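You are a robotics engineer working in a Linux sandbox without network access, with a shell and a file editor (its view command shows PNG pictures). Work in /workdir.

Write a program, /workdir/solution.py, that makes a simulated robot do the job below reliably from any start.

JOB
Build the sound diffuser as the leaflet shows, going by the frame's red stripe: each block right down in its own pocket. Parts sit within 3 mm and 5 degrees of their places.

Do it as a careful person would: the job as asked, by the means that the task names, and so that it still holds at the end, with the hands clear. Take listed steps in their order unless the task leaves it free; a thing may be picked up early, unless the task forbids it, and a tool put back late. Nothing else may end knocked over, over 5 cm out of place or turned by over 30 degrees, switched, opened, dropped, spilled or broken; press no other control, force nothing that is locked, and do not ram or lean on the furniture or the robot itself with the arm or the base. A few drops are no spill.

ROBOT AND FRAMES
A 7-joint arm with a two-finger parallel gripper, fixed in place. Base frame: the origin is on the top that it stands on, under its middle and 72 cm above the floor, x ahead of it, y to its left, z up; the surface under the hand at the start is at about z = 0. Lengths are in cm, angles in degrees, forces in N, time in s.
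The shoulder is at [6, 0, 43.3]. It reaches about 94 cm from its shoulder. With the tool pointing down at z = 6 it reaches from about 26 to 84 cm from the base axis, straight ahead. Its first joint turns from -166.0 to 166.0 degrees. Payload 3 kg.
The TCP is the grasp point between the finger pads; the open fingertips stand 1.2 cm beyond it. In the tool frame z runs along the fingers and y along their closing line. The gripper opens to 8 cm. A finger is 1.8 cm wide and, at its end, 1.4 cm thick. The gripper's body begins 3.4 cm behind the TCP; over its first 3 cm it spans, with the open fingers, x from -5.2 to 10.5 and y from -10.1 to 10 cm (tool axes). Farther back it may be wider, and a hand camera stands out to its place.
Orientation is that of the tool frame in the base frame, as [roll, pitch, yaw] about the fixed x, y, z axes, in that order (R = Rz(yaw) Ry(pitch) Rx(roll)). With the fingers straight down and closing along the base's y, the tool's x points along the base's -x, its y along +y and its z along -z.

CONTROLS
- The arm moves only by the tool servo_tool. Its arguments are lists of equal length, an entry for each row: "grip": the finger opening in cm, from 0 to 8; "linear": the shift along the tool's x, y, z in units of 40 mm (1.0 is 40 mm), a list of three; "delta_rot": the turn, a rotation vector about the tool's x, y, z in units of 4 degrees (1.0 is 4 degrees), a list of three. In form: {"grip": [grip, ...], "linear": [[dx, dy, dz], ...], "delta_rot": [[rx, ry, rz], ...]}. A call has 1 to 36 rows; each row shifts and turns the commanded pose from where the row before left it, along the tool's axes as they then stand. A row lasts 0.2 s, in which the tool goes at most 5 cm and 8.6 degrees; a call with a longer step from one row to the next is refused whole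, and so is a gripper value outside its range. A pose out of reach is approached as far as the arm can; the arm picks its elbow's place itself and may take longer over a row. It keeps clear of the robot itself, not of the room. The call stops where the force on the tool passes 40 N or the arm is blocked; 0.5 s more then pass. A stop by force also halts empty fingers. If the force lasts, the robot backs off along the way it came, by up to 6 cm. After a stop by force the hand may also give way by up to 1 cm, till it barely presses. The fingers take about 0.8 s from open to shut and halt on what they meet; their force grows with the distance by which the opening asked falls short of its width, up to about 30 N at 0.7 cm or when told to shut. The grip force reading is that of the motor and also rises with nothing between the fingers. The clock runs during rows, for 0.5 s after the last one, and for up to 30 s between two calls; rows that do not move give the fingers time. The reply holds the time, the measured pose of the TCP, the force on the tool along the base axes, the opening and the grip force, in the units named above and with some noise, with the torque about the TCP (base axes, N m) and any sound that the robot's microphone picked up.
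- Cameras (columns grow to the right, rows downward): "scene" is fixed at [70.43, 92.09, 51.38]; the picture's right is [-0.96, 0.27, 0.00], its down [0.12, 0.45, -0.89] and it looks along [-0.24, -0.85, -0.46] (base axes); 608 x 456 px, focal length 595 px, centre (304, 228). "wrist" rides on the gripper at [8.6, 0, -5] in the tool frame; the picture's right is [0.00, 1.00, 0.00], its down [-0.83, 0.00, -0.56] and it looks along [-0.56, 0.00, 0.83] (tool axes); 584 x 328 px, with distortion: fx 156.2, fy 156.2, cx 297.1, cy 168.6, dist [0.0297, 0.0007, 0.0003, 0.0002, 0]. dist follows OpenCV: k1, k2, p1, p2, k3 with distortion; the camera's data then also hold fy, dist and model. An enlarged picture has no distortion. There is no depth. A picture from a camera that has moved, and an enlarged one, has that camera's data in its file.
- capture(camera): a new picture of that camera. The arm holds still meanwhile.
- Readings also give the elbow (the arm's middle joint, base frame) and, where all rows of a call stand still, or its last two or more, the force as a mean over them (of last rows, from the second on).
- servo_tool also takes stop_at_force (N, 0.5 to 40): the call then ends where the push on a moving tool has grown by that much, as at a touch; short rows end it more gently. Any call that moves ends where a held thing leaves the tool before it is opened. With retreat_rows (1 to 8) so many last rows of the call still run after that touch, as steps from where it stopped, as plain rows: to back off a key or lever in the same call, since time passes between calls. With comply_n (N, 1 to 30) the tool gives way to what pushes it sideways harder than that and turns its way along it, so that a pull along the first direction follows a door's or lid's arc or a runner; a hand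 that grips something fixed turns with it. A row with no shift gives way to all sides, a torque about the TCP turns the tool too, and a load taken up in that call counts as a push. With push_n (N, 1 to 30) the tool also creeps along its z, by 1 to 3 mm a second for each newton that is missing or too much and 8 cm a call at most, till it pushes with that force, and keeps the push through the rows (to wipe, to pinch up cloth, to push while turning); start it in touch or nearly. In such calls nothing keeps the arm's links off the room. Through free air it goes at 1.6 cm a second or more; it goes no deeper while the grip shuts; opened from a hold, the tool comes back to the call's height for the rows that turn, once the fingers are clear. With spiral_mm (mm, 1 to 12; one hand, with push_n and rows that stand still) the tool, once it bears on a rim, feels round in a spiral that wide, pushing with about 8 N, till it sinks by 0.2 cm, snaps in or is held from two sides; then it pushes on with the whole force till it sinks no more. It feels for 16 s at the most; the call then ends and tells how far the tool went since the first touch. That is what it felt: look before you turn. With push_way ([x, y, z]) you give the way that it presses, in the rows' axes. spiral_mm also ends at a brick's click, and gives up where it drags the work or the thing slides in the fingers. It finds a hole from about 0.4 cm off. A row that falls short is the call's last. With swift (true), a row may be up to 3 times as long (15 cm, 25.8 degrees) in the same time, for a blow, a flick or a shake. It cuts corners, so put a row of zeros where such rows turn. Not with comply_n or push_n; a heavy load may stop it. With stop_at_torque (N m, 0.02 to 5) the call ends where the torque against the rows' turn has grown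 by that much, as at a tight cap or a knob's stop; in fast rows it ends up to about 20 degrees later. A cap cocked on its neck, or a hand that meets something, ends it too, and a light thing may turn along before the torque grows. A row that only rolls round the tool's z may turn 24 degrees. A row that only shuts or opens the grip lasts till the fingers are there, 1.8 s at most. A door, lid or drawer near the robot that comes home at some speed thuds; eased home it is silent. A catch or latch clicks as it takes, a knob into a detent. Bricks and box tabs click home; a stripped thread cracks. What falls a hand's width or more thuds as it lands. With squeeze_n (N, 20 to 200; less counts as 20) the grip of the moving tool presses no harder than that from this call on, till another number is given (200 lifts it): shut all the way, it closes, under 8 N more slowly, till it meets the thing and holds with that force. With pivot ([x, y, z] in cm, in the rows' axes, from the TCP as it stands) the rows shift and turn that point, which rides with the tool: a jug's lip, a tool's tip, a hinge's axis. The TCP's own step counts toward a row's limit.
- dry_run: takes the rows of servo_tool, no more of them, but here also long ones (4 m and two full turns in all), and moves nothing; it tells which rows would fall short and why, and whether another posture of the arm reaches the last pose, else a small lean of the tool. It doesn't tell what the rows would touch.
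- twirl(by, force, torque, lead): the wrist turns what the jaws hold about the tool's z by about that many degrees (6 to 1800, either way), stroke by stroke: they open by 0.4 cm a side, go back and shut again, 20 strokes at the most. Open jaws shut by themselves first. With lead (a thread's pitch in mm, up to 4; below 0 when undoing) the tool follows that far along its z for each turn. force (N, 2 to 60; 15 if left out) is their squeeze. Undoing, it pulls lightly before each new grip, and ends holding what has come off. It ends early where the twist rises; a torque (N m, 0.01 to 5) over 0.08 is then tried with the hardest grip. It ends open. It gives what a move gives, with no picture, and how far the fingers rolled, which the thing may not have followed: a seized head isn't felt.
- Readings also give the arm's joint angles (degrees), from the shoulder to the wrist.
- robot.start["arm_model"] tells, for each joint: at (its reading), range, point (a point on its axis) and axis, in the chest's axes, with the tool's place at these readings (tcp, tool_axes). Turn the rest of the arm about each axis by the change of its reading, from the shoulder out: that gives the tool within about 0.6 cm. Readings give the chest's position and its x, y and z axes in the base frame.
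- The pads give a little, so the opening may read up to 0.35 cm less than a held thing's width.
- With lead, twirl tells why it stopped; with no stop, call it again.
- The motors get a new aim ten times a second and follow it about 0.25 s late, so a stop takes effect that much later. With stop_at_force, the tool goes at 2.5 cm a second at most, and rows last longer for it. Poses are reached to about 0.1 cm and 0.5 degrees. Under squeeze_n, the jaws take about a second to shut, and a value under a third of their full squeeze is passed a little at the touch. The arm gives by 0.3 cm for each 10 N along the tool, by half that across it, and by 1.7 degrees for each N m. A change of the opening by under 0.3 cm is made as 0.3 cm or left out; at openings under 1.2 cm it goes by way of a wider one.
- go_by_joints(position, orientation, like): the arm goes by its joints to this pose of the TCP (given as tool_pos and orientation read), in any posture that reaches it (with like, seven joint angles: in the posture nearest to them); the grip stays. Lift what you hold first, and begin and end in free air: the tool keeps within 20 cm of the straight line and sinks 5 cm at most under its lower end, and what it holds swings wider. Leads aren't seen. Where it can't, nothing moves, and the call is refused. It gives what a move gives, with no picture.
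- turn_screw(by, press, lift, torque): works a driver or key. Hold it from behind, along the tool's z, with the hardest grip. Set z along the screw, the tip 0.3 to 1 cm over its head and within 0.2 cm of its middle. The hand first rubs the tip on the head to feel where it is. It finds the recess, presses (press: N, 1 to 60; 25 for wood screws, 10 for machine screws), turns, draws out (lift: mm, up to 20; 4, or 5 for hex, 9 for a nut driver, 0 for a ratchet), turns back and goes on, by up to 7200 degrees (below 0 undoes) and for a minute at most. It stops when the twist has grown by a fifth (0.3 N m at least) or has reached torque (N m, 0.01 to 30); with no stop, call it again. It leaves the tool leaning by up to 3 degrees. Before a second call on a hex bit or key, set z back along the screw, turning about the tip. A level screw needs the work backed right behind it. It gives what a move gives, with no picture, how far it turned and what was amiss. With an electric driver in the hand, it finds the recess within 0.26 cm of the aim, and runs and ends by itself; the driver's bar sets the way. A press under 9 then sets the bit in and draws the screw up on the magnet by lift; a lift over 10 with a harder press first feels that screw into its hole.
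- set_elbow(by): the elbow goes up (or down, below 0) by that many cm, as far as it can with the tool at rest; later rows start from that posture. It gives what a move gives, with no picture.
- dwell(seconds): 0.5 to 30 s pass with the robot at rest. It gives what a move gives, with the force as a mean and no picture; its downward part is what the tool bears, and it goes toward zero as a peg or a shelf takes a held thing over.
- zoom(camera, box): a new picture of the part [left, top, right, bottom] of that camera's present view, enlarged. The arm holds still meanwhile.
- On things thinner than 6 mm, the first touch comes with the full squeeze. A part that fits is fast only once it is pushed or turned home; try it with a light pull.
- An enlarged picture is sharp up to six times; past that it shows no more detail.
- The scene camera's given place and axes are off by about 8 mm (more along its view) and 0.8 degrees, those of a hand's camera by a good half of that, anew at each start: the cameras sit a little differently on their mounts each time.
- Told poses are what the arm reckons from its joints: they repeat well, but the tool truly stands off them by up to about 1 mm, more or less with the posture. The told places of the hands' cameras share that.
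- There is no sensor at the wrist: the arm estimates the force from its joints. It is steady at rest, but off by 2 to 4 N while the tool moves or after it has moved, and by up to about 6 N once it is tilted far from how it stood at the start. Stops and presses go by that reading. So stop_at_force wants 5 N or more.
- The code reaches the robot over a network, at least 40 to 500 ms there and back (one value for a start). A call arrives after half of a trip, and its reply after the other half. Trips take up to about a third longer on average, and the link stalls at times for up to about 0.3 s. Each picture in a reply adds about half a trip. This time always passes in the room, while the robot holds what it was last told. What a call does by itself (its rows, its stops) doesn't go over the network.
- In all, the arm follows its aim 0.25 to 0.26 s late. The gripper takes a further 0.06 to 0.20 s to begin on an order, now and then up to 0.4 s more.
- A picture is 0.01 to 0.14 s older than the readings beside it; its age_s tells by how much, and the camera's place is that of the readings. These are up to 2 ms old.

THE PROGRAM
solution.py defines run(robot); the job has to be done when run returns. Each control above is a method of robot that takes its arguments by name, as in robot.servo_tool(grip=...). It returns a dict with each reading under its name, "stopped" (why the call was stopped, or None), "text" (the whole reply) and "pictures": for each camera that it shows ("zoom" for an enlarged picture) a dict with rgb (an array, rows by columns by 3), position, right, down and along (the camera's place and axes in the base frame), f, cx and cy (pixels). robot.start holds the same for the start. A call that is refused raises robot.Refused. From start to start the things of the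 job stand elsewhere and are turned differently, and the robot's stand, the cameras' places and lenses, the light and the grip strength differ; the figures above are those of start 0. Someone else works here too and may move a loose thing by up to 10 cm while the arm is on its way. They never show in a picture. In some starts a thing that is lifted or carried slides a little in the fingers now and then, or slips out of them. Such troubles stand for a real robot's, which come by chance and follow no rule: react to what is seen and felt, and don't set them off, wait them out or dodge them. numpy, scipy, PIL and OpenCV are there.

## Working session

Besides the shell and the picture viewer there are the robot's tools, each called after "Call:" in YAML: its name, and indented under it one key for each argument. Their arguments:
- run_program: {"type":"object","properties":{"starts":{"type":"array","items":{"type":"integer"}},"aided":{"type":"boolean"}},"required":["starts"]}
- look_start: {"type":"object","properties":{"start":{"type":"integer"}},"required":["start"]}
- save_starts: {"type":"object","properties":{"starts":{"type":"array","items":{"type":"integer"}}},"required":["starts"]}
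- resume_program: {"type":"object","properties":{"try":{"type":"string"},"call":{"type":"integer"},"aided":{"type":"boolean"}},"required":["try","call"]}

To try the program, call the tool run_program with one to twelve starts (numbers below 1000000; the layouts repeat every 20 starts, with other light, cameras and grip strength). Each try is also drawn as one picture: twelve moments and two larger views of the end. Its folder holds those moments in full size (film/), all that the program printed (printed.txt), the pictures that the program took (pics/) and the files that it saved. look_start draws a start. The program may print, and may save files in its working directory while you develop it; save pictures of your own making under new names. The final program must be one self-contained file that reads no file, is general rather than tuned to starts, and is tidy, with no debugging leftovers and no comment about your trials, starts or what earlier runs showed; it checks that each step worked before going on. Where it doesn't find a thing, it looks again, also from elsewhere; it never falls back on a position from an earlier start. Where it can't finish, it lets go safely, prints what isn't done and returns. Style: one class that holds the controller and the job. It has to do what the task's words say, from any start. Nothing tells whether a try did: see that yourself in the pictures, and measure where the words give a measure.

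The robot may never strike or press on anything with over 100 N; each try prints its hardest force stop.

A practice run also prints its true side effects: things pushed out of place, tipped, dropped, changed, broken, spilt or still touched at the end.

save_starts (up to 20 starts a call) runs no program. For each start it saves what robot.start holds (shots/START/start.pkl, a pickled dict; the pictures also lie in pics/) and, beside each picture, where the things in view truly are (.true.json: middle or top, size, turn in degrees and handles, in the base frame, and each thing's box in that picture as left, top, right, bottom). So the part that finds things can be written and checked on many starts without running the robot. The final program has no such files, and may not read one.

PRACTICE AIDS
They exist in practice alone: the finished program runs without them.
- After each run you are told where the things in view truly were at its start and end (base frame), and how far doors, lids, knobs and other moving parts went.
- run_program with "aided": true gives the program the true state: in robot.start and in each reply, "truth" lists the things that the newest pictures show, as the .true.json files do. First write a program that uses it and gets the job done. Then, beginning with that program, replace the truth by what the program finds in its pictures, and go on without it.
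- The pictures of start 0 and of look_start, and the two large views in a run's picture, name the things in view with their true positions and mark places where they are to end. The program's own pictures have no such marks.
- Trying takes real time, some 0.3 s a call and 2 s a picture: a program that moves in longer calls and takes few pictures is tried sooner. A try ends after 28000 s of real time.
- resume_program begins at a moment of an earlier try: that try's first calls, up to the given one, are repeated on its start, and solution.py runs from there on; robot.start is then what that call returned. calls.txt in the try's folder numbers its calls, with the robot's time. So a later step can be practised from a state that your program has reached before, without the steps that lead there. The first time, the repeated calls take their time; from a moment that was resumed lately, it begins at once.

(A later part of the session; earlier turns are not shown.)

```bash
cd /workdir/dev; cat p4_blocks.py
```

```text
    # ------------------------------------------------------------------ the blocks

    def colours(self, view):
        """For each pixel, how likely it is to show each kind of block."""
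        if view.colours is None:
            rgb = cv2.GaussianBlur(view.rgb, (0, 0), 0.8)
            tints = np.float32(tint(rgb / self.white))
            glare = np.clip(1.03 * self.white.min(), 225, 248)
            tints[rgb[..., :2].min(-1) > glare] = SHADES["cream"][1]
            distances = []
            for shades in SHADES.values():
                shades = np.float32(shades)
                distances.append(((shades ** 2).sum(1) - 2 * tints @ shades.T).min(-1))
            distances = np.dstack(distances)
            odds = np.exp((distances.min(-1, keepdims=True) - distances) / 0.008)
            view.colours = odds[..., :len(KINDS)] / odds.sum(-1, keepdims=True)
        return view.colours

    def silhouette(self, view, box, half):
        """The mask of the pixels that a box covers."""
        mask = np.zeros(view.rgb.shape[:2], np.uint8)
        pixels = self.project(view, place(box, box_corners(half)))
        if pixels.min() > -1e4:
            cv2.fillConvexPoly(mask, cv2.convexHull(np.int32(np.clip(pixels, -3e3, 3e3).round())), 1)
        return mask > 0

    def evidence(self, view, known):
        """For each pixel and kind: 1 for that kind, -1 against, 0 where a known thing may hide it."""
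        colours = self.colours(view)
        evidence = 2 * colours - 1 + 0.6 * (colours.sum(-1, keepdims=True) - colours)
        for block in known:
            box = view.tool @ block.in_hand if block is self.held else block.pose
            own = colours[..., KINDS.index(block.kind)] > 0.2
            evidence[self.silhouette(view, box, block.half + 0.15) & own] = 0
        for poses, halves in (self.finger_boxes(view.opening), boxes(HAND[:1])):
            for box, half in zip(view.tool @ poses, halves):
                evidence[self.silhouette(view, box, half) & (colours.sum(-1) < 0.5)] = 0
        return [np.ascontiguousarray(layer) for layer in np.moveaxis(evidence, -1, 0)]

    def outline_scores(self, kind, poses, views, evidences, band=0.3):
        """For each pose of a block, how well its outline parts its colour from the rest (up to 1),
        and how much of that outline could be judged (1 for each whole view)."""
        half = block_half(kind)
        along, first, second = BLOCK_EDGES
        points = ((first + second)[:, None] + along[:, None] * np.array([[-0.7], [0], [0.7]])) * half
        shift = band * (first + second)[:, None]
        probes = place(poses, np.array([points - shift, points + shift]).reshape(-1, 3))
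        sunk = abs(place(inv(self.frame), probes[:, :36])) < (*FRAME_HALF, FRAME_TOP + band)
        sunk = sunk.all(-1).reshape(-1, 12, 3)
        total, count = np.zeros((2, len(poses)))
        for view, evidence in zip(views, evidences):
            eye = np.einsum("ni,nij->nj", self.camera(view)[:3, 3] - poses[:, :3, 3], poses[:, :3, :3])
            on_outline = (eye @ first.T > abs(first) @ half) != (eye @ second.T > abs(second) @ half)
            values = sample(evidence[KINDS.index(kind)], self.project(view, probes)).reshape(-1, 2, 12, 3)
            inner, outer = values[:, 0], values[:, 1]
            judged = on_outline[..., None] & ~sunk & (inner != 0)
            total += (judged * (inner - np.where(outer == 0, -0.5, outer)) / 2).sum((1, 2))
            count += judged.sum((1, 2))
        return total / (count + 2), count / 16

    def search_pose(self, kind, poses, views, evidences, steps):
        """Improves the best of the poses by random steps along and about their own axes."""
        for spread in (1.0, 0.8, 0.6, 0.45, 0.3, 0.2, 0.13, 0.08, 0.0):
            scores, shown = self.outline_scores(kind, poses, views, evidences, 0.25 + 0.45 * spread)
            scores *= np.minimum(shown / max(0.6 * shown.max(), 0.1), 1)
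            elite = poses[np.argsort(-scores)[:20]]
            trials = np.repeat(elite, 10, axis=0)
            step = spread * self.random.normal(size=(len(trials), 6)) * steps
            poses = np.concatenate([elite, trials @ pose(step[:, :3], turn(step[:, 3:]))])
        return poses[0], scores.max()

    def block_edge_finder(self, block):
        """A measure for align() that finds the block's outline and the edges between its faces."""
        things = self.standing_boxes(but=block) + self.fixtures()[1:2]

        def measure(view, box, reach):
            along, first, second = (np.repeat(part, 8, axis=0) for part in BLOCK_EDGES)
            points = (first + second + along * np.tile(np.linspace(-0.8, 0.8, 8), 12)[:, None]) * block.half
            eye = place(inv(box), self.camera(view)[None, :3, 3])[0] - points
            facing = np.array([(unit(eye) * normal).sum(1) for normal in (first, second)])
            inner = facing.min(0) > 0
            share = np.where(inner, 0.5, abs(facing[0]) > abs(facing[1]))[:, None]
            points -= BEVEL * (share * first + (1 - share) * second)
            keep = np.where(inner, facing.min(0) > 0.2, facing.max(0) > 0)
            keep &= self.in_sight(view, place(box, points), things, margin=0.15)
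            if not keep.any():
                return np.zeros((0, 3)), np.zeros((0, 2)), np.zeros((0, 2)), np.zeros(0)
            points, inner = points[keep], inner[keep, None]
            along, outward = along[keep] @ box[:3, :3].T, (first + second)[keep] @ box[:3, :3].T
            middle, normal, steps, pixels = self.cross_edges(view, place(box, points), along, outward, reach)
            profile = np.exp(sample(view.log, pixels, np.nan).mean(2))
            change = np.nan_to_num((profile[:, :-2] - profile[:, 2:]) / profile.mean(1, keepdims=True))
            change = norm(2 * change - 1.5 * change.mean(-1, keepdims=True), axis=-1)
            own = self.colours(view)[..., KINDS.index(block.kind)]
            across = (0.5 * min(steps[-1], 5) + 1) * normal[:, None]
            before, after = (sample(own, pixels[:, 1:-1, 1] + side * across) for side in (-1, 1))
            fitting = np.where(inner, before * after, before * (1.2 - after))
            offset, strength = self.strongest(change * cv2.blur(fitting, (3, 1)), steps[1:-1])
            return points, middle + normal * offset[:, None], normal, (strength > 0.02) * 1.0

        return measure

    def refine(self, block, views, loose=0.5, sinking=0.5):
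        """Fits the block's pose to its edges. One that stands or lies flat stays so."""
        upward = abs(block.pose[2, :3])
        shifts = loose + (sinking - loose) * upward ** 2
        turns = np.maximum(8 * upward, 1e-3) if upward.max() > 0.9999 else (6, 6, 6)
        block.pose, agreement = self.align(block.pose, self.block_edge_finder(block), views,
                                           (*shifts, *turns), (0.6, 0.45, 0.3, 0.2, 0.15))
        return agreement

    def guess_poses(self, kind, seed, views, evidences):
        """Seated, standing, lying and leaning poses that explain the colour round the seed, with scores."""
        seats = self.frame @ pose([centre + (0, 0, HEIGHTS[kind] / 2) for centre in POCKETS.values()])
        near = norm(seats[:, :2, 3] - seed[:2], axis=1) < PITCH
        if near.any():
            scores = self.outline_scores(kind, seats[near], views, evidences, band=0.4)[0]
            filled = np.array([pocket in self.filled_by_hand for pocket in POCKETS])
            scores += 0.15 * (filled[near] & (scores > 0.5))
            yield seats[near][scores.argmax()], scores.max()
        for count, tilt, steps, handicap in ((300, 0, (0.8, 0.8, 0.5, 0, 0, 18), 0.0),
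                                             (600, 90, (0.5, 0.8, 0.8, 18, 0, 0), 0.03),
                                             (2000, None, (0.7, 0.7, 0.7, 15, 15, 15), 0.08)):
            if tilt is None:
                rotations = Rotation.random(count, random_state=self.random).as_matrix()
            else:
                rotations = turn_about(2, self.random.uniform(0, 180, count)) @ turn_about(1, tilt)
            positions = seed + 1.3 * self.random.normal(size=(count, 3))
            resting = self.frame[2, 3] - TRAY_DEPTH + abs(rotations[:, 2]) @ block_half(kind)
            positions[:, 2] = np.where(np.arange(count) % 3, resting, np.maximum(positions[:, 2], resting))
            found, score = self.search_pose(kind, pose(positions, rotations), views, evidences, steps)
            yield found, score - handicap

    def oddness(self, block):
        """How unlikely the block's pose is: inside something, afloat, or tilted with nothing to lean on."""
        foot = lowest(block.pose, block.half)
        things = self.standing_boxes() + self.fixtures()
        room = self.gaps((block.pose[None, None], block.half[None]), things)[0]
        propped = any(gap < 0.6 and highest(*thing) > foot + 0.65 for gap, thing in zip(room, things))
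        height = foot - self.frame[2, 3] + TABLE_DEPTH
        if room[:len(self.blocks) + 2].min() < -1.2 or height < -0.6:
            return np.inf
        tilted, afloat = abs(block.pose[2, :3]).max() < 0.99, min(room.min(), height) > 0.5
        return 0.2 * (tilted and not propped) + 0.2 * afloat

    def block_at(self, kind, seed, views, evidences):
        """The block that best fits both the colour and the edges round the seed, if there is one."""
        best, best_merit = None, 0.7
        for guess, score in self.guess_poses(kind, seed, views, evidences):
            if score > 0.45:
                block = new_block(kind, guess)
                agreement = self.refine(block, views)
                merit = score + 0.4 * agreement - self.oddness(block)
                if DEBUG and (self.parking is not None or merit < 1): print("  guess", kind, round(score, 2), block.pose[:3, 3].round(2), lean_of(block.pose).round(), round(agreement, 2), round(merit, 2))
                if agreement > 0.4 and merit > best_merit:
                    best, best_merit = block, merit
                if score > 0.78 and agreement > 0.55:
                    break
        return best

    def discover(self, views):
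        """Adds the blocks that the views show and that are not known yet."""
        axes = np.arange(8.0, 100), np.arange(-60.0, 75), self.frame[2, 3] - TABLE_DEPTH + np.arange(0.7, 13)
        voxels = np.stack(np.meshgrid(*axes, indexing="ij"), -1)
        pixels = [self.project(view, voxels) for view in views]
        untried = np.ones((len(KINDS),) + voxels.shape[:3])
        untried *= (abs(place(inv(self.leaflet[0]), voxels)) > self.leaflet[1] + 1).any(-1)
        evidences = None
        for _ in range(60):
            lacking = [self.lacking(kind) > 0 for kind in KINDS]
            if not any(lacking):
                return
            if evidences is None:
                evidences = [self.evidence(view, self.blocks) for view in views]
                values = np.array([[sample(layer, at) for layer in evidence]
                                   for evidence, at in zip(evidences, pixels)])
                witnesses = np.maximum((values != 0).sum(0), 2)
                votes = uniform_filter(values.sum(0) / (witnesses + 0.5), (1, 3, 3, 2))
            votes *= untried * np.reshape(lacking, (-1, 1, 1, 1))
            layer, *at = np.unravel_index(votes.argmax(), votes.shape)
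            if votes.max() < 0.3:
                return
            kind, seed = KINDS[layer], voxels[tuple(at)]
            untried[layer] *= norm(voxels - seed, axis=-1) > 2.5
            showing = [index for index, view in enumerate(views) if values[(index, layer, *at)] != 0
                       and self.in_sight(view, seed[None], [self.leaflet])[0]]
            if len(showing) < 2:
                continue
            block = self.block_at(kind, seed, [views[i] for i in showing], [evidences[i] for i in showing])
            if block:
                if DEBUG and self.parking is not None: print("  found", kind, block.pose[:3, 3].round(2), lean_of(block.pose).round())
                self.check_seat(block)
                self.blocks.append(block)
                evidences = None

    def lacking(self, kind):
        """How many blocks of the kind are still to be found."""
        return list(self.plan.values()).count(kind) - sum(block.kind == kind for block in self.blocks)

    def seat(self, pocket):
        """The pose of the block that belongs in the pocket, when it is right down in it."""
        return self.frame @ pose(POCKETS[pocket] + (0, 0, HEIGHTS[self.plan[pocket]] / 2))

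    def check_seat(self, block):
        """Notes the pocket that the block is right down in, if there is one.

        A block that fell into a pocket may sit cocked, so only pockets filled by hand count.
        """
        block.pocket = None
        for pocket in self.filled_by_hand:
            seat = self.seat(pocket)
            off = place(inv(seat), block.pose[None, :3, 3])[0]
            down = norm(off[:2]) < 0.6 and off[2] < 0.4 and lean_of(block.pose) < 5
            if down and self.plan[pocket] == block.kind:
                block.pocket, block.pose = pocket, seat

    def forget(self, block):
        self.blocks = [other for other in self.blocks if other is not block]

    def is_there(self, block, views):
        """Whether the views show the block in its place; None if they show too little of it."""
        others = [other for other in self.blocks if other is not block]
        evidences = [self.evidence(view, others) for view in views]
        nudges = pose(flat_grid(*[(-0.2, 0, 0.2)] * 2).reshape(-1, 3))
        scores, shown = self.outline_scores(block.kind, nudges @ block.pose, views, evidences, band=0.4)
        if DEBUG and scores.max() < 0.5 and shown.min() > 0.45: print("  there?", block.kind, block.pose[:3, 3].round(1), scores.max().round(2), shown.max().round(2))
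        return bool(scores.max() > 0.42) if shown.min() > 0.45 else None

    def clear_views(self, block, views):
        """Those of the views in which the block is near and little hidden."""
        things = self.standing_boxes(but=block) + [self.leaflet]
        corners = place(block.pose, box_corners(0.8 * block.half))
        return [view for view in views if self.in_sight(view, corners, things).sum() >= 4
                and norm(self.camera(view)[:3, 3] - block.pose[:3, 3]) < 40]

    def seen_from_above(self, block):
        """Whether a seated block is seen in its place from straight above, where no neighbour hides it."""
        seat = block.pose
        tool = self.viewpoint(seat[:3, 3] - (0, 0, block.half[2]), 25, slants=(0.1,))
        if tool is None or not self.travel(tool):
            return False
        view = self.look(place(seat, box_corners(block.half + 3)))
        agreement = self.refine(block, [view], loose=0.15)
        if DEBUG: print("  from above", block.kind, block.pocket, round(agreement, 2), (block.pose - seat)[:3, 3].round(2))
        shift, block.pose = norm((block.pose - seat)[:2, 3]), seat
        return agreement > 0.78 and shift < 0.25 and self.is_there(block, [view]) is not False

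    def review(self, views):
        """Forgets and gives the blocks that the views show to be gone, and fits the others anew."""
        gone = []
        for block in self.blocks:
            clear = self.clear_views(block, views)
            if self.is_there(block, clear) is False and not (block.pocket and self.seen_from_above(block)):
                if DEBUG: print("  gone", block.kind, block.pose[:3, 3].round(1))
                self.forget(block)
                gone.append(block)
            elif len(clear) > 1:
                before = block.pose
                if self.refine(block, clear) < 0.6:
                    block.pose = before
                if DEBUG and norm(block.pose - before) > 0.4: print("  refit", block.kind, block.pose[:3, 3].round(1), (block.pose - before)[:3, 3].round(2))
                self.check_seat(block)
        return gone

    def views_of(self, spot, count=3):
        """Pictures of the spot's surroundings from several sides."""
        views = []
        for _ in range(count):
            tool = self.viewpoint(spot, 26, [self.camera(view)[:3, 3] for view in views])
            if tool is not None and self.travel(tool):
                views.append(self.look(spot + box_corners((15, 15, 3))))
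        return views

    def survey(self, first=None):
        """Looks at the given spot, then ever farther round it or the frame, until all blocks are known."""
        spots = list(place(self.frame, np.array([(x, y, 0.0) for x, y in SWEEP])))
        if first is not None:
            spots = [first, *sorted(spots, key=lambda spot: norm(spot - first))]
        views = []
        for _ in range(len(SWEEP) + 5):
            new = self.views_of(np.append(spots.pop(0)[:2], self.frame[2, 3] + 1))
            gone = self.review(new)
            views = views[-6:] + new
            if len(views) > 1:
                self.discover(views)
            spots[:0] = [block.pose[:3, 3] for block in gone if self.lacking(block.kind)][:1]
            if not spots or not any(self.lacking(kind) for kind in KINDS):
                return
```

```bash
cd /workdir/dev; cat p5_job.py
```

```text
    # ------------------------------------------------------------------ choosing a move

    def find_parking(self):
        """Finds places where blocks can wait: bare ones before the frame, and where blocks stand now."""
        spots = place(self.frame, flat_grid(np.arange(-34, 35, 2.0), np.arange(-25, -16, 2.0), -TABLE_DEPTH))
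        spots = spots[abs(norm(spots[..., :2], axis=-1) - 57) < 18]
        patch = flat_grid(*[np.linspace(-4, 4, 17)] * 2).reshape(-1, 3)
        patches = spots[:, None] + patch @ self.frame[:3, :3].T
        plain, marked = np.zeros((2, len(spots)), bool)
        for part in np.array_split(spots[np.argsort(spots @ self.frame[:3, 0])], 3):
            for view in self.views_of(part.mean(0), count=1):
                tints = np.float32(tint(cv2.GaussianBlur(view.rgb, (0, 0), 2) / self.white))
                rough = abs(tints[..., 2] - cv2.GaussianBlur(tints[..., 2], (0, 0), 6)) > 0.03
                odd = np.float32(rough | (abs(tints[..., :2]).max(-1) > 0.2))
                seen = self.in_sight(view, patches, self.standing_boxes(), margin=0.8).all(1)
                even = sample(odd, self.project(view, patches)).mean(1) < 0.01
                plain, marked = plain | seen & even, marked | seen & ~even
        feet = [block.pose[:3, 3] - (0, 0, block.half[2]) for block in self.blocks if lean_of(block.pose) < 1]
        self.parking = np.array([*spots[plain & ~marked], *(foot for foot in feet if norm(foot[:2]) < 75)])
        if DEBUG: print("  parking", len(spots), plain.sum(), len(self.parking))

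    def parking_poses(self, block, tilt=0.0, avoid=()):
        """Poses to set the block down in, with the given tilt, at the best few free places."""
        taken = [box[:2, 3] for box, _ in self.standing_boxes()] + [self.frame[:2, 3]]
        before_frame = place(inv(self.frame), self.parking)[:, 1]
        merit = -0.15 * abs(before_frame + 17) - 0.1 * abs(norm(self.parking[:, :2], axis=1) - 56)
        for other in avoid:
            merit += 0.5 * np.minimum(norm(self.parking - other.pose[:3, 3], axis=1), 20)
        spots = []
        for _ in range(3):
            apart = norm(np.array(taken)[:, None] - self.parking[:, :2], axis=-1).min(0, initial=10)
            if (apart > 6.5).any():
                spots.append(self.parking[np.where(apart > 6.5, apart + merit, -np.inf).argmax()])
                taken.append(spots[-1][:2])
        rotations = self.frame[:3, :3] @ turn_about(2, np.arange(0, 360, 45.0)) @ turn_about(1, tilt)
        poses = pose(np.reshape(spots, (-1, 1, 3)), rotations).reshape(-1, 4, 4)
        return raised(poses, abs(poses[:, 2, :3]) @ block.half)

    def rate_poses(self, tools, block, opening, floor):
        """What it costs to come down to each tool pose with the block, and which blocks are in the way."""
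        others = [other for other in self.blocks if other is not block]
        costs, in_way = np.full(tools.shape[:-2], np.inf), np.zeros(tools.shape[:-2] + (len(others),), bool)
        able = reachable(tools) & (tools[..., 2, 2] < -0.45)
        tools, floor = tools[able], np.broadcast_to(floor, able.shape)[able]
        poses, halves = self.hand_boxes(tools, opening)
        things = self.fixtures() + self.standing_boxes(but=block)
        lifts = [(kept_off_shoulder(raised(tools, height)) - tools)[:, :3, 3] for height in (0, 3.5, 6.5)]
        fingers_and_hand = ((slice(4), 0.0), (slice(4, None), 0.3))
        room = np.min([self.gaps((pose(lift[:, None]) @ poses[:, part], halves[part]), things, 1.5) - margin
                       for lift in lifts for part, margin in fingers_and_hand], axis=0)
        fixed = len(things) - len(others)
        drift = abs((lifts[1] * tools[:, :3, 1])[:, :2].sum(1))
        free = (room[:, :fixed].min(1) > 0.1) & (lowest(poses, halves).min(1) > floor + 0.75) & (drift < 0.35)
        in_way[able] = room[:, fixed:] < 0.1
        span, bend, roll = posture(tools)
        strain = (np.maximum(span - SPAN_MAX + 1.5, 0) + np.maximum(SPAN_MIN + 1 - span, 0)) / 2
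        strain += np.maximum(abs(roll + 45) - 110, 0) / 50 + np.maximum(5 - bend, 0) / 20
        tightness = np.maximum(0.8 - np.where(room < 0.1, 1, room)[:, fixed:].min(1, initial=1), 0)
        costs[able] = np.where(free, lean_of(tools) / 40 + strain + tightness, np.inf)
        return costs, in_way

    def troubles(self, block, staying):
        """The other blocks, and what it costs to take each of them out of the way."""
        others = [other for other in self.blocks if other is not block]
        fixed = {id(other) for other in staying}
        return others, [1e3 if id(other) in fixed else 12 if other.pocket else 6 for other in others]

    def best_move(self, block, targets, target_costs, staying, precise):
        """The cheapest way to take the block to one of the target poses, with the blocks in its way."""
        others, trouble = self.troubles(block, staying)
        holds, share = grips(block.kind, turning=lean_of(block.pose) > 15)
        alike = block.pose @ SYMMETRIES
        picks, puts = alike[:, None] @ holds, targets[:, None] @ holds
        pick_costs, pick_in_way = self.rate_poses(picks, block, OPEN, lowest(block.pose, block.half))
        put_costs, put_in_way = self.rate_poses(puts, block, SIDE + 0.6, lowest(targets, block.half)[:, None])
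        put_in_way |= self.gaps((raised(targets, 1.0)[:, None], block.half[None]),
                                self.standing_boxes(but=block))[:, None] < 0.1
        pick_costs += self.mishaps(picks)
        if precise:
            # The camera has to see both the held block and the frame.
            rise = np.degrees(np.arcsin(puts[..., 2, 0]))
            put_costs += (np.maximum(-rise - 8, 0) / 5) ** 2 + (np.maximum(rise - 15, 0) / 10) ** 2
        # A block is laid down only so that it can be stood up by the next move.
        standing_up = np.where(abs(lean_of(puts) - 53) < 10, put_costs + put_in_way @ trouble, 20).min(1)
        target_costs = target_costs + np.where(lean_of(targets) > 85, standing_up, 0)
        in_way = pick_in_way[:, None] | put_in_way
        costs = (pick_costs[:, None] + put_costs + target_costs[:, None] + 2 * (1 - share) + in_way @ trouble
                 + abs(posture(picks)[2][:, None] - posture(puts)[2]) / 300)
        if costs.min() >= 1e3:
            return None
        which, target, hold = at = np.unravel_index(costs.argmin(), costs.shape)
        return SimpleNamespace(block=block, start=alike[which], hold=holds[hold], target=targets[target],
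                               cost=costs[at], pocket=None, in_way=list(compress(others, in_way[at])))

    def move_to_pocket(self, block, staying):
        """The best way to put the block straight into one of the empty pockets of its kind."""
        pockets = [pocket for pocket in self.empty_pockets() if self.plan[pocket] == block.kind]
        seats = np.array([self.seat(pocket) for pocket in pockets])
        targets = (seats[:, None] @ QUARTER_TURNS).reshape(-1, 4, 4)
        move = self.best_move(block, targets, 0, staying, precise=True)
        if move:
            move.pocket = pockets[norm(seats[:, :3, 3] - move.target[:3, 3], axis=1).argmin()]
        return move

    def move_to_parking(self, block, staying):
        """A block that lies is stood up, or let go so that it falls upright, or at least laid anew."""
        tilt_costs = {0.0: 5 + 200 * (block.parkings > 0)}
        if lean_of(block.pose) > 15:
            tipping = np.degrees(np.arctan2(SIDE, HEIGHTS[block.kind]))
            tilt_costs = {0.0: 5, 0.35 * tipping: 8, 0.7 * tipping: 10, 90.0: 11 + 10 * block.parkings}
        targets = [self.parking_poses(block, tilt, staying) for tilt in tilt_costs]
        costs = np.add.outer(list(tilt_costs.values()), np.arange(len(targets[0])) // 8 * 0.3).ravel()
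        move = None
        if len(costs):
            move = self.best_move(block, np.concatenate(targets), costs, staying, precise=False)
        return move or self.move_by_drag(block, staying)

    def move_by_drag(self, block, staying):
        """A drag by its top, with the fingers shut, that brings a block to where they can grip it."""
        others, trouble = self.troubles(block, staying)
        floor = lowest(block.pose, block.half)
        top = block.pose[:3, 3] + (0, 0, 1 / (abs(block.pose[2, :3]) / block.half).max())
        heading, lean, ahead = np.array(list(product(
            range(0, 360, 20), (-45, -25, 0, 25, 45, 60), (-0.6, 0.9)))).T
        tips = hand_pose(top, heading, lean) @ pose(np.outer(np.sign(lean), (0.9, 0, 0)) - (0, 0, 1.2))
        holds = grips(block.kind, turning=True)[0]
        best = None
        for angle, length in product(range(0, 360, 45), (4.0, 8.0, 12.0)):
            way = (self.frame[:3, :3] @ turn_about(2, angle))[:, 0]
            slide = pose(np.outer(np.arange(0, length + 1, 2), way))
            path, tools = slide @ block.pose, pose(np.outer(ahead, way)) @ tips
            room = self.gaps((raised(path, 0.3)[:, None], block.half[None]),
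                             self.standing_boxes(but=block) + self.fixtures())
            hit = room.min(0) < np.minimum(room[0], 0) - 0.2
            if hit[len(others):].any():
                continue
            costs, in_way = self.rate_poses(slide @ tools[:, None], block, 0.0, floor)
            in_way = in_way.any(1) | hit[:len(others)]
            picks = (path[-1] @ SYMMETRIES)[:, None] @ holds
            grip_costs, grip_in_way = self.rate_poses(picks, block, OPEN, floor)
            costs = (20 + costs.max(1) + in_way @ trouble + 2 * ahead + length / 3 + self.mishaps(tools)
                     + min((grip_costs + grip_in_way @ trouble).min(), 100)
                     + norm(path[-1, :2, 3] - self.frame[:2, 3]) / 3)
            index = costs.argmin()
            if costs[index] < (best.cost if best else 1e3):
                best = SimpleNamespace(block=block, start=tools[index], hold=None, target=path[-1],
                                       cost=costs[index], pocket=None,
                                       in_way=list(compress(others, in_way[index])))
        return best

    def mishaps(self, tools):
        """The added cost of tool poses that are like those from which a move went wrong."""
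        return sum(3 * ((norm(tools[..., :3, 3] - tool[:3, 3], axis=-1) < 1.5)
                        & (norm(turn_between(tools, tool), axis=-1) < 25)) for tool in self.blocked)

    def free_move(self, options, staying=()):
        """The best move of the options, or one that clears its way. An option is a planner and a block."""
        staying = list(staying)
        while True:
            moves = [planner(block, staying) for planner, block in options]
            move = min(filter(None, moves), key=lambda move: move.cost, default=None)
            if move is None or not move.in_way:
                return move
            clearing = self.free_move([(self.move_to_parking, other) for other in move.in_way],
                                      staying + [move.block])
            if clearing:
                move.block.urgent |= clearing.block.pocket is not None
                return clearing
            staying += move.in_way

    def next_move(self, kind):
        """The move that best gets a block of the kind nearer to its pocket.

        Strays on the frame go first, and so do blocks for whose sake a pocket was emptied.
        """
        loose = [block for block in self.blocks if block.pocket is None]
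        strays = [block for block in loose if block.urgent
                  or (abs(place(inv(self.frame), block.pose[None, :3, 3])[0, :2]) < FRAME_HALF + 1).all()]
        for blocks in (strays, [block for block in loose if block.kind == kind]):
            move = self.free_move([(self.move_to_parking, block) for block in blocks]
                                  + [(self.move_to_pocket, block) for block in blocks if block.kind == kind])
            if move:
                return move
        return None

    # ------------------------------------------------------------------ making a move

    def hover_over(self, tool, height):
        """The pose straight above the tool pose in which the hand is higher than the given height."""
        poses, halves = self.hand_boxes(tool[None], OPEN)
        return kept_off_shoulder(raised(tool, max(height - lowest(poses, halves).min(), 0)))

    def rise(self):
        above = self.hover_over(self.tool, BLOCK_TOPS + 2.5)
        self.follow(kept_off_shoulder(line(self.tool, above, step=2.0)))

    def look_for(self, *blocks):
        """Finds the blocks anew, first where they were last known to be."""
        for block in blocks:
            self.forget(block)
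        self.survey(blocks[0].pose[:3, 3])

    def holding(self):
        return abs(self.reading["width"] - SIDE) < 0.4

    def take(self, move):
        """Looks at the block once more and takes it. Tells whether it is in the hand."""
        block = move.block
        self.opening = OPEN
        height = max(highest(block.pose, block.half) + 3, BLOCK_TOPS + 2)
        if not self.travel(self.hover_over(move.start @ move.hold, height)):
            self.blocked.append(move.start @ move.hold)
            return False
        view = self.look()
        block.pose = move.start
        agreement = self.refine(block, [view], loose=0.4, sinking=0.04)
        doubted = [other for other in self.blocks if other.pocket is None
                   and norm(other.pose[:2, 3] - block.pose[:2, 3]) < 16
                   and (other is block and agreement < 0.45
                        or self.is_there(other, self.clear_views(other, [view])) is False)
                   and all(norm(other.pose[:3, 3] - spot) > 0.6 for spot in self.rechecked)]
        if DEBUG: print("  refined", (block.pose[:3, 3] - move.start[:3, 3]).round(2), round(agreement, 2), [(b.kind, b.pose[:3, 3].round(1)) for b in doubted])
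        if doubted:
            self.rechecked += [other.pose[:3, 3] for other in doubted]
            self.look_for(*doubted)
            return False
        grasp = block.pose @ move.hold
        self.follow(kept_off_shoulder(line(self.tool, self.hover_over(grasp, self.tool[2, 3] - 2), step=1.0)))
        self.feel_to(grasp)
        if DEBUG: print("  down", bool(self.reading["stopped"]), (self.tool[:3, 3] - grasp[:3, 3]).round(2), turn_between(grasp, self.tool).round(1))
        if norm(self.tool[:3, 3] - grasp[:3, 3]) < 0.4:
            self.set_fingers(0)
            if self.holding():
                block.in_hand = centred(inv(self.tool) @ block.pose)
                block.pocket, block.urgent, self.held, self.rechecked = None, False, block, []
                self.filled_by_hand &= {other.pocket for other in self.blocks}
                return True
        self.blocked.append(grasp)
        self.set_fingers(OPEN)
        self.rise()
        self.look_for(block)
        return False

    def measure_hold(self, view):
        """Finds how the block sits in the fingers, as it may have slid. Tells whether that was seen."""
        block = self.held
        expected = view.tool @ block.in_hand
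        evidences = [self.evidence(view, [other for other in self.blocks if other is not block])]
        guesses = [*raised(expected, -np.array([0.0, 0.5, 1.0, 1.7])),
                   self.search_pose(block.kind, expected[None].repeat(20, 0), [view], evidences,
                                    (0.35, 0, 0.5, 0, 5, 0))[0]]
        best = 0.25
        for guess in guesses:
            fitted, agreement = self.align(guess, self.block_edge_finder(block), [view],
                                           (0.25, 0.1, 0.3, 1, 3, 1), (0.45, 0.3, 0.2, 0.12, 0.08))
            slid, turned = norm((fitted - expected)[:3, 3]), norm(turn_between(expected, fitted))
            merit = agreement - slid / 8 - turned / 80
            if merit > best + 0.08:
                best, block.in_hand = merit, inv(view.tool) @ fitted
        if DEBUG: print("  in hand", (inv(expected) @ view.tool @ block.in_hand)[:3, 3].round(2), turn_between(expected, view.tool @ block.in_hand).round(1), np.round([best, best], 2))
        return best > 0.25

    def aim(self, move):
        """Carries the block over its target and looks. Gives the tool pose that sets it down."""
        block = self.held
        near = [highest(box, half) for box, half in self.standing_boxes()
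                if norm(box[:2, 3] - move.target[:2, 3]) < 12]
        clear = max(near + [self.frame[2, 3] + FRAME_TOP]) + 2.0 - lowest(move.target, block.half)
        for _ in range(3):
            goal = move.target @ inv(block.in_hand)
            if not self.travel(raised(goal, clear)) or not self.holding():
                return None
            view = self.look(place(self.tool @ block.in_hand, box_corners(block.half + 0.8)))
            if not self.measure_hold(view) and move.pocket:
                return None
            if move.pocket:
                view = self.look(self.frame_outline(1))
                frame, agreement = self.align(self.frame, self.measure_frame, [view],
                                              (0.1, 0.1, 1e-3, 1e-3, 1e-3, 0.4), (0.4, 0.25, 0.15, 0.12))
                if DEBUG: print("  frame", frame[:2, 3].round(2), np.degrees(np.arctan2(frame[1, 0], frame[0, 0])).round(2), round(agreement, 2))
                if agreement > 0.5:
                    move.target, self.frame = frame @ inv(self.frame) @ move.target, frame
            new_goal = move.target @ inv(block.in_hand)
            if not reachable(new_goal) or self.gaps(self.hand_boxes(new_goal[None], SIDE + 0.4),
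                                                    self.fixtures() + self.standing_boxes()).min() < -0.1:
                if DEBUG: print("  no room for the hand")
                return None
            if norm(turn_between(goal, new_goal)) < 4 and norm(goal[:3, 3] - new_goal[:3, 3]) < 0.8:
                break
        return new_goal

    def insert(self, move):
        """Lowers the block into its pocket, feeling round if it meets the rim. Tells whether it is down."""
        for _ in range(2):
            goal = self.aim(move)
            if goal is None:
                return False
            height = self.tool[2, 3] - goal[2, 3]
            if not self.feel_to(raised(goal, height - 0.8), raised(goal, FRAME_TOP + 0.8)):
                self.feel_to(raised(goal, FRAME_TOP + 0.3), raised(goal, -1.0), step=0.2)
            if DEBUG: print("  insert", (self.tool[:3, 3] - goal[:3, 3]).round(2), self.reading["ft_force"], self.reading["ft_torque"], bool(self.reading["stopped"]))
            # A plain push goes first, as a spiral inside the pocket would drag the frame along.
            for search in ({}, {"spiral_mm": 3}):
                if self.holding() and 0.25 < self.tool[2, 3] - goal[2, 3] < FRAME_TOP + 0.4:
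                    self.follow([self.tool] * 10, push_n=10, push_way=self.downward(), **search)
                    if DEBUG: print("  spiral" if search else "  push", (self.tool[:3, 3] - goal[:3, 3]).round(2), (inv(goal) @ self.tool)[:3, 3].round(2), self.reading["ft_force"], self.reading["stopped"])
            if not self.holding():
                return False
            if self.tool[2, 3] - goal[2, 3] < 0.3:
                return True
        return False

    def park(self, move):
        """Sets the block down on the table. Tells whether the table was felt."""
        goal = self.aim(move)
        if goal is None:
            return False
        touched = not self.feel_to(raised(goal, 2.0)) and self.feel_to(raised(goal, -2.0), force=6, step=0.2)
        if DEBUG: print("  park", touched, (self.tool[:3, 3] - goal[:3, 3]).round(2), self.reading["ft_force"])
        if not touched and self.holding():
            self.parking = self.parking[norm(self.parking[:, :2] - move.target[:2, 3], axis=1) > 6]
        return touched and self.holding()

    def let_go(self):
        """Opens the fingers just enough to free the block, and rises clear of it."""
        block, self.held = self.held, None
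        block.pose = self.tool @ block.in_hand
        self.set_fingers(SIDE + 0.7)
        self.rise()

    def put_aside(self):
        """Sets the held block down anywhere safe, however it sits in the fingers."""
        block = self.held
        for _ in range(3):
            if not self.holding():
                return
            targets = np.concatenate([self.parking_poses(block, tilt) for tilt in (0.0, 90.0)])
            targets = (targets[:, None] @ SYMMETRIES).reshape(-1, 4, 4)
            tools = targets @ inv(block.in_hand)
            costs, in_way = self.rate_poses(tools, block, SIDE + 0.6, lowest(targets, block.half))
            costs += np.where(in_way.any(1), np.inf, lean_of(targets) / 30 + self.mishaps(tools))
            costs += abs(posture(tools)[2] - posture(self.tool)[2]) / 300
            if not np.isfinite(costs).any():
                break
            self.blocked.append(tools[costs.argmin()])
            if self.park(SimpleNamespace(target=targets[costs.argmin()], pocket=None)):
                return
        # Failing that, it goes back where it came from, or down as it is over a free place.
        goals = [raised(block.pose @ inv(block.in_hand), 2.0)]
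        goals += [pose((target - self.tool)[:3, 3] * (1, 1, 0)) @ self.tool
                  for target in self.parking_poses(block)[::8]]
        for goal in goals:
            if not self.holding() or self.room(goal[None])[0] > 0 and self.travel(goal):
                break
        if self.holding():
            height = lowest(self.tool @ block.in_hand, block.half) - self.frame[2, 3] + TABLE_DEPTH
            self.feel_to(raised(self.tool, -height - 0.5), force=6, step=0.3)

    def drag(self, move):
        """Comes down on the block with the fingers shut, and slides it along under a light press."""
        self.blocked.append(move.start)
        self.opening = 0.0
        if (self.travel(self.hover_over(move.start, BLOCK_TOPS + 2))
                and self.feel_to(raised(move.start, 1.0), raised(move.start, -0.8), force=5, step=0.3)
                and abs(self.tool[2, 3] - move.start[2, 3]) < 1.0):
            end = pose(move.target[:3, 3] - move.block.pose[:3, 3]) @ self.tool
            self.follow(line(self.tool, end, step=0.5), push_n=8, push_way=self.downward())
            move.block.pose = move.target
        self.rise()
        self.look_for(move.block)

    def make_move(self, move):
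        """Takes a block to its pocket or to a parking place, and checks where it ended."""
        block = move.block
        if move.hold is None:
            if DEBUG: print(self.reading["time_s"], "move by drag", block.kind, block.pose[:3, 3].round(1), move.target[:3, 3].round(1), move.cost.round(1))
            self.drag(move)
            return
        if DEBUG: print(self.reading["time_s"], "move", block.kind, block.pose[:3, 3].round(1), "to", move.pocket or move.target[:3, 3].round(1), "lean", np.degrees(np.arcsin([(move.start @ move.hold)[2, 0], (move.target @ move.hold)[2, 0]])).round(), "cost", move.cost.round(1))
        if not self.take(move):
            return
        done = self.insert(move) if move.pocket else self.park(move)
        if not done:
            self.put_aside()
        elif move.pocket:
            self.filled_by_hand.add(move.pocket)
        self.let_go()
        if done and abs(block.pose[2, 3] - move.target[2, 3]) < 0.45 and not 5 < lean_of(move.target) < 85:
            block.pose, block.parkings = move.target, 0 if move.pocket else block.parkings + 1
            view = self.look(place(block.pose, box_corners(block.half + 3)))
            agreement = self.refine(block, [view], *((0.06, 0.6) if move.pocket else (0.4, 0.15)))
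            if DEBUG: print("  left", (block.pose[:3, 3] - move.target[:3, 3]).round(2), round(agreement, 2))
            self.check_seat(block)
            fits = agreement > (0.6 if move.pocket else 0.35) and block.pocket == move.pocket
            if fits and self.is_there(block, [view]) is not False:
                return
        self.look_for(block)

    # ------------------------------------------------------------------ the job

    def empty_pockets(self):
        filled = [block.pocket for block in self.blocks]
        return [pocket for pocket in self.plan if pocket not in filled]

    def prepare(self):
        """Finds the frame, the plan, the blocks and places to set blocks aside."""
        first_view = self.find_frame()
        self.read_leaflet()
        self.calibrate([first_view])
        self.survey()
        self.find_parking()

    def build(self):
        """Follows the leaflet's steps, lowest blocks first, and checks the whole at the end."""
        searches = dict.fromkeys(KINDS, 0)
        for _ in range(MOST_MOVES):
            if not self.empty_pockets():
                self.survey(self.frame[:3, 3])
                if not self.empty_pockets():
                    return
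            for kind in sorted({self.plan[pocket] for pocket in self.empty_pockets()}, key=KINDS.index):
                move = self.next_move(kind)
                if move:
                    self.make_move(move)
                    break
                if searches[kind] < 2:
                    searches[kind] += 1
                    self.blocks = [block for block in self.blocks if block.pocket]
                    self.survey()
                    break
            else:
                raise RuntimeError("the last blocks cannot be found or reached")
        raise RuntimeError("too many moves went wrong")

    def run(self):
        """Does the job. Where it cannot, it sets down what it holds and tells what is left."""
        try:
            self.prepare()
            self.build()
            print("The diffuser is built.")
        except (RuntimeError, self.robot.Refused) as trouble:
            if self.held:
                with suppress(self.robot.Refused):
                    self.put_aside()
                    self.let_go()
            empty = [f"{self.plan[pocket]} in row {pocket[0] + 1}, column {pocket[1] + 1}"
                     for pocket in self.empty_pockets()]
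            print(f"Not finished: {trouble}. Not in place: {'; '.join(empty) or 'all blocks'}.")


def run(robot):
    DiffuserBuilder(robot).run()
```

```bash
cd /workdir; for d in runs/031_*; do echo == $d; grep -v "^ *$" $d/debug.txt | cut -c1-150; done | head -170
```

```text
== runs/031_start0
frame [53.47 15.99  2.5 ] 0.99 [45.21, 15.05, 33.31]
frame [53.37 15.98  2.44] 0.95 [43.01, 20.27, 33.43]
    elbow [9.7, 16.6, 9.9, 117.7, -40.0, 41.8, 94.6] 27.5
    elbow [-14.4, 35.7, 26.3, 108.5, 3.7, 51.5, 53.0] 37.3
    elbow [-35.4, 4.7, 55.6, 153.5, 14.8, 7.0, -33.2] 48.7
calibrated [53.372 15.916  2.135] -135.18 0.91 6 [ 0.08 -0.21  0.24] [ 0.13 -0.02 -0.85]
white [202.05469 187.35938 184.09277]
    elbow [-22.4, 20.9, 34.2, 144.6, -33.8, 21.2, -81.7] 56.4
frame [53.72 16.02  2.63] 0.92 [48.14, -0.04, 33.3]
frame [53.45 15.98  2.46] 0.98 [44.21, 17.65, 33.25]
frame [53.86 15.69  2.96] 0.81 [44.21, -17.76, 33.09]
frame [53.17 15.81  2.14] 0.83 [33.21, 32.1, 33.4]
frame [53.49 -4.76  3.24] 0.07 [33.14, -32.13, 33.16]
frame [59.53 20.65  2.19] 0.11 [17.15, 40.54, 33.34]
== runs/031_start1
frame [53.46 15.49  1.23] 0.94 [45.81, 13.36, 33.25]
frame [53.51 15.5   1.27] 0.96 [43.05, 19.8, 32.16]
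    elbow [-58.3, 8.2, 64.1, 153.6, 17.3, 8.1, -50.4] 38.9
calibrated [53.303 15.912  2.213] -135.14 0.9 5 [ 0.48  0.33 -0.76] [-0.31 -0.04 -0.13]
white [196.29688 181.42188 168.24707]
    elbow [-2.7, 19.5, 16.3, 145.5, -18.7, 16.6, -92.2] 46.2
frame [53.32 15.57  1.19] 0.93 [47.98, -0.06, 33.35]
frame [53.49 15.5   1.23] 0.98 [44.21, 17.75, 33.3]
frame [53.14 15.65  1.39] 0.91 [44.23, -17.84, 33.14]
frame [53.6  15.51  1.3 ] 0.92 [33.27, 32.16, 33.12]
frame [76.69 -5.66  1.54] 0.12 [32.93, -32.21, 33.28]
frame [56.39 18.54  1.56] 0.54 [16.85, 40.42, 33.27]
== runs/031_start12
frame [57.06 19.31  1.8 ] 0.85 [45.28, 14.85, 33.27]
frame [57.   19.35  1.9 ] 0.88 [46.6, 23.58, 32.81]
    elbow [-16.6, 11.6, 36.9, 145.7, -0.3, 8.2, -22.0] 45.4
calibrated [56.78  19.532  2.087] -134.9 0.9 6 [-0.02  0.09 -0.23] [0.09 0.4  0.04]
white [195.65234 184.33984 181.40234]
    elbow [-12.6, 25.1, 28.5, 136.9, -30.4, 23.8, -83.8] 52.7
frame [57.08 19.36  1.55] 0.82 [48.07, 0.08, 33.29]
frame [57.02 19.31  1.85] 0.89 [44.17, 17.67, 33.26]
frame [57.02 19.39  1.34] 0.89 [44.3, -17.74, 33.27]
frame [56.93 19.46  2.07] 0.91 [32.85, 32.13, 33.21]
frame [ 69.84 -11.33   1.96] 0.18 [33.25, -32.22, 33.37]
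frame [56.66 19.54  2.3 ] 0.96 [17.18, 40.6, 33.48]
== runs/031_start123
frame [56.88 19.26  1.85] 1.0 [47.88, 2.8, 33.31]
frame [56.89 19.31  1.85] 1.0 [50.0, 10.36, 32.77]
    elbow [-22.6, 12.5, 41.6, 145.8, -8.5, 8.0, -15.4] 41.5
calibrated [56.931 19.468  2.076] -135.25 0.94 6 [ 0.23  0.47 -0.12] [ 0.54 -0.21  0.59]
white [203.95264 194.95996 180.71484]
    elbow [-12.9, 25.3, 28.8, 136.8, -30.5, 23.9, -84.0] 48.5
frame [56.84 19.26  1.75] 1.0 [48.04, 0.01, 33.23]
frame [57.   19.27  1.98] 1.0 [44.11, 17.79, 33.22]
frame [56.65 19.36  1.6 ] 0.93 [44.04, -17.72, 33.13]
frame [57.09 19.42  2.16] 0.99 [33.16, 32.2, 33.32]
frame [79.31 -2.72  2.02] 0.08 [33.14, -32.19, 33.05]
frame [57.   19.71  2.25] 0.95 [16.96, 40.56, 33.18]
== runs/031_start134
frame [57.29 19.99  2.39] 1.0 [46.13, 12.31, 33.27]
frame [57.11 20.11  2.25] 1.0 [46.77, 24.32, 33.35]
    elbow [4.8, 40.6, 9.5, 94.8, 14.4, 58.4, 47.0] 32.5
calibrated [56.895 19.529  2.092] -135.29 0.92 6 [-0.36 -0.24 -0.13] [ 0.37 -0.07 -0.04]
white [184.90137 171.50977 169.44336]
frame [57.51 19.83  2.44] 0.97 [48.01, -0.11, 33.34]
frame [57.15 20.04  2.38] 1.0 [44.21, 17.77, 33.28]
frame [57.71 19.39  2.52] 0.87 [44.28, -17.8, 33.23]
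frame [56.83 20.09  2.14] 0.93 [33.12, 32.27, 33.55]
frame [56.84 -1.54  2.92] 0.07 [32.94, -32.16, 33.35]
frame [56.72 19.96  1.8 ] 0.95 [16.79, 40.51, 33.46]
== runs/031_start15
frame [53.9  16.03  1.52] 0.86 [46.05, 12.66, 33.34]
frame [53.83 16.1   1.66] 0.95 [43.37, 20.19, 32.36]
    elbow [-24.1, 6.3, 44.2, 152.9, 13.8, 5.7, -32.8] 42.8
calibrated [53.407 15.974  2.097] -135.08 0.93 6 [-0.32  0.09 -0.67] [0.19 0.52 0.37]
white [239.62793 231.01562 221.20312]
    elbow [-13.3, 20.8, 25.8, 144.3, -28.3, 18.8, -85.8] 49.7
frame [53.97 15.99  1.23] 0.79 [47.95, -0.09, 33.27]
frame [53.87 16.08  1.61] 0.92 [44.08, 17.66, 33.16]
frame [53.98 15.92  0.91] 0.95 [44.14, -17.83, 33.28]
frame [53.68 16.29  1.96] 0.95 [33.05, 32.08, 33.18]
frame [54.36 -4.71  1.57] 0.08 [32.82, -32.22, 33.07]
frame [56.03 19.23  2.24] 0.55 [17.03, 40.56, 33.17]
== runs/031_start17
frame [56.97 19.53  2.7 ] 1.0 [45.47, 14.22, 33.3]
frame [56.96 19.51  2.64] 1.0 [46.53, 23.94, 33.63]
    elbow [-16.5, 10.2, 37.4, 145.5, 1.4, 9.6, -22.8] 40.4
calibrated [56.818 19.293  2.122] -134.92 0.95 6 [ 0.07 -0.63  0.37] [-0.17 -0.25 -0.22]
white [225.      222.9834  219.58594]
    elbow [-12.6, 23.9, 29.0, 137.3, -29.2, 24.1, -84.6] 47.1
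frame [56.99 19.51  2.91] 0.99 [48.04, 0.07, 33.35]
frame [56.97 19.57  2.67] 1.0 [44.13, 17.78, 33.32]
frame [56.95 19.28  3.21] 0.96 [44.17, -17.69, 33.41]
frame [56.94 19.53  2.47] 1.0 [33.18, 32.21, 33.3]
frame [59.57 -0.65  1.46] 0.07 [33.03, -32.1, 33.04]
frame [57.03 19.55  2.24] 0.87 [17.06, 40.58, 33.18]
== runs/031_start18
frame [56.69 19.97  1.44] 0.98 [45.26, 14.96, 33.25]
    elbow [-18.7, -17.4, 40.3, 149.3, 15.9, 45.2, -11.8] 12.4
frame [56.71 19.96  1.51] 1.0 [46.15, 24.18, 32.33]
    elbow [-16.8, -6.4, 48.0, 141.1, 6.6, 43.6, -3.7] 21.2
    elbow [-50.4, 1.7, 61.5, 141.4, -45.5, 30.9, 93.3] 28.2
    elbow [2.1, 25.8, 22.3, 106.9, -45.7, 48.1, 97.1] 34.4
    elbow [-1.5, 41.6, 16.8, 96.4, 8.7, 56.3, 50.2] 45.0
    elbow [-17.3, 12.5, 37.8, 145.8, -4.0, 7.7, -18.9] 57.0
calibrated [56.821 19.454  2.152] -134.76 0.92 6 [-0.38  0.12 -0.57] [-0.22 -0.24  0.21]
white [202.5039  187.97656 187.08936]
    elbow [2.9, 22.8, 15.2, 138.2, -17.0, 20.5, -93.4] 65.2
frame [56.72 20.11  1.45] 1.0 [48.03, -0.13, 33.24]
frame [56.71 20.02  1.49] 1.0 [44.06, 17.65, 33.25]
frame [56.71 20.14  1.5 ] 0.94 [44.18, -17.89, 33.35]
frame [56.64 19.97  1.59] 0.96 [33.1, 32.09, 33.26]
frame [79.08 -3.04  2.35] 0.07 [33.14, -32.28, 33.55]
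frame [56.4  19.93  1.82] 0.94 [17.11, 40.45, 33.33]
== runs/031_start43
frame [57.01 19.51  2.8 ] 0.95 [46.21, 12.23, 33.31]
frame [57.08 19.58  2.79] 0.98 [46.47, 23.7, 33.73]
    elbow [-16.9, 10.0, 37.8, 145.6, 1.5, 9.7, -22.7] 47.5
calibrated [56.888 19.618  2.118] -134.9 0.94 6 [ 0.15 -0.15  0.47] [ 0.41 -0.04  0.24]
white [221.22363 202.46826 191.25781]
    elbow [-13.3, 23.8, 29.6, 137.1, -27.6, 24.6, -86.4] 55.2
frame [56.96 19.53  2.61] 0.95 [48.09, -0.09, 33.26]
frame [57.02 19.55  2.78] 0.95 [44.18, 17.66, 33.17]
frame [56.77 19.47  2.56] 0.94 [44.3, -17.83, 33.38]
frame [57.08 19.68  2.84] 0.99 [33.21, 32.16, 33.29]
frame [5.667e+01 3.000e-02 1.980e+00] 0.08 [33.08, -32.29, 33.35]
frame [57.04 19.86  2.85] 0.95 [16.8, 40.47, 33.15]
== runs/031_start49
frame [53.54 16.67  2.43] 0.83 [43.84, 18.14, 33.28]
frame [53.48 16.66  2.4 ] 0.85 [42.93, 20.99, 33.36]
    elbow [-29.0, 4.6, 50.5, 152.9, 17.0, 7.4, -35.1] 41.1
calibrated [53.472 15.908  2.108] -135.13 0.88 6 [-0.45 -0.39  0.12] [ 0.09 -0.35  0.14]
white [203.54688 187.479   176.81787]
    elbow [-13.0, 19.2, 27.0, 145.1, -26.7, 19.6, -86.2] 48.0
frame [53.77 16.62  2.54] 0.82 [47.93, 0.01, 33.25]
frame [53.54 16.69  2.46] 0.86 [44.15, 17.82, 33.26]
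frame [53.77 16.3   2.85] 0.86 [43.97, -17.71, 33.46]
frame [53.32 16.64  2.3 ] 0.75 [32.94, 32.24, 33.34]
frame [54.5  -3.42  1.89] 0.07 [32.88, -32.19, 33.22]
frame [56.09 19.33  2.07] 0.56 [16.99, 40.65, 33.1]
== runs/031_start5
frame [56.07 19.64  2.49] 1.0 [45.67, 13.78, 33.34]
    elbow [50.0, -15.8, -31.5, 149.4, -11.7, 44.7, 8.7] 13.3
frame [56.1  19.42  2.49] 1.0 [45.5, 23.89, 33.35]
    elbow [-7.9, 8.2, 30.7, 147.2, 11.8, 8.9, -30.9] 44.9
calibrated [56.958 19.509  2.124] -134.83 0.9 6 [-0.23  0.32  0.79] [-0.19 -0.18 -0.04]
white [172.4961  170.82129 176.33496]
frame [56.07 20.01  2.54] 1.0 [48.0, -0.06, 33.29]
frame [56.08 19.54  2.5 ] 1.0 [44.01, 17.68, 33.23]
frame [56.17 20.25  2.78] 0.91 [44.06, -17.84, 33.37]
frame [56.21 19.18  2.45] 0.93 [33.09, 32.07, 33.1]
frame [79.61 -1.68  1.82] 0.14 [33.14, -32.25, 33.33]
frame [56.44 18.93  2.53] 0.97 [16.64, 40.43, 33.21]
== runs/031_start9
frame [53.69 16.02  0.9 ] 0.97 [45.95, 12.93, 33.32]
frame [53.63 16.04  0.95] 0.98 [43.16, 20.42, 31.89]
    elbow [-35.8, 6.2, 45.0, 152.4, 31.4, 9.1, -60.7] 43.8
calibrated [53.323 15.803  2.103] -134.88 0.89 5 [-0.04  0.12 -1.13] [-0.28 -0.08 -0.07]
white [188.42188 174.63867 163.5625 ]
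    elbow [-9.1, 21.2, 22.0, 144.5, -26.9, 17.3, -86.0] 51.3
frame [53.76 16.    0.87] 0.99 [48.06, 0.1, 33.35]
frame [53.66 16.02  0.92] 0.99 [44.17, 17.89, 33.3]
frame [53.69 15.82  1.07] 0.86 [44.08, -17.61, 33.21]
frame [53.52 16.1   0.98] 0.88 [33.13, 32.26, 33.33]
frame [75.73 -7.04  2.5 ] 0.1 [32.89, -32.12, 33.32]
frame [56.05 19.02  1.21] 0.55 [17.12, 40.73, 33.42]
```

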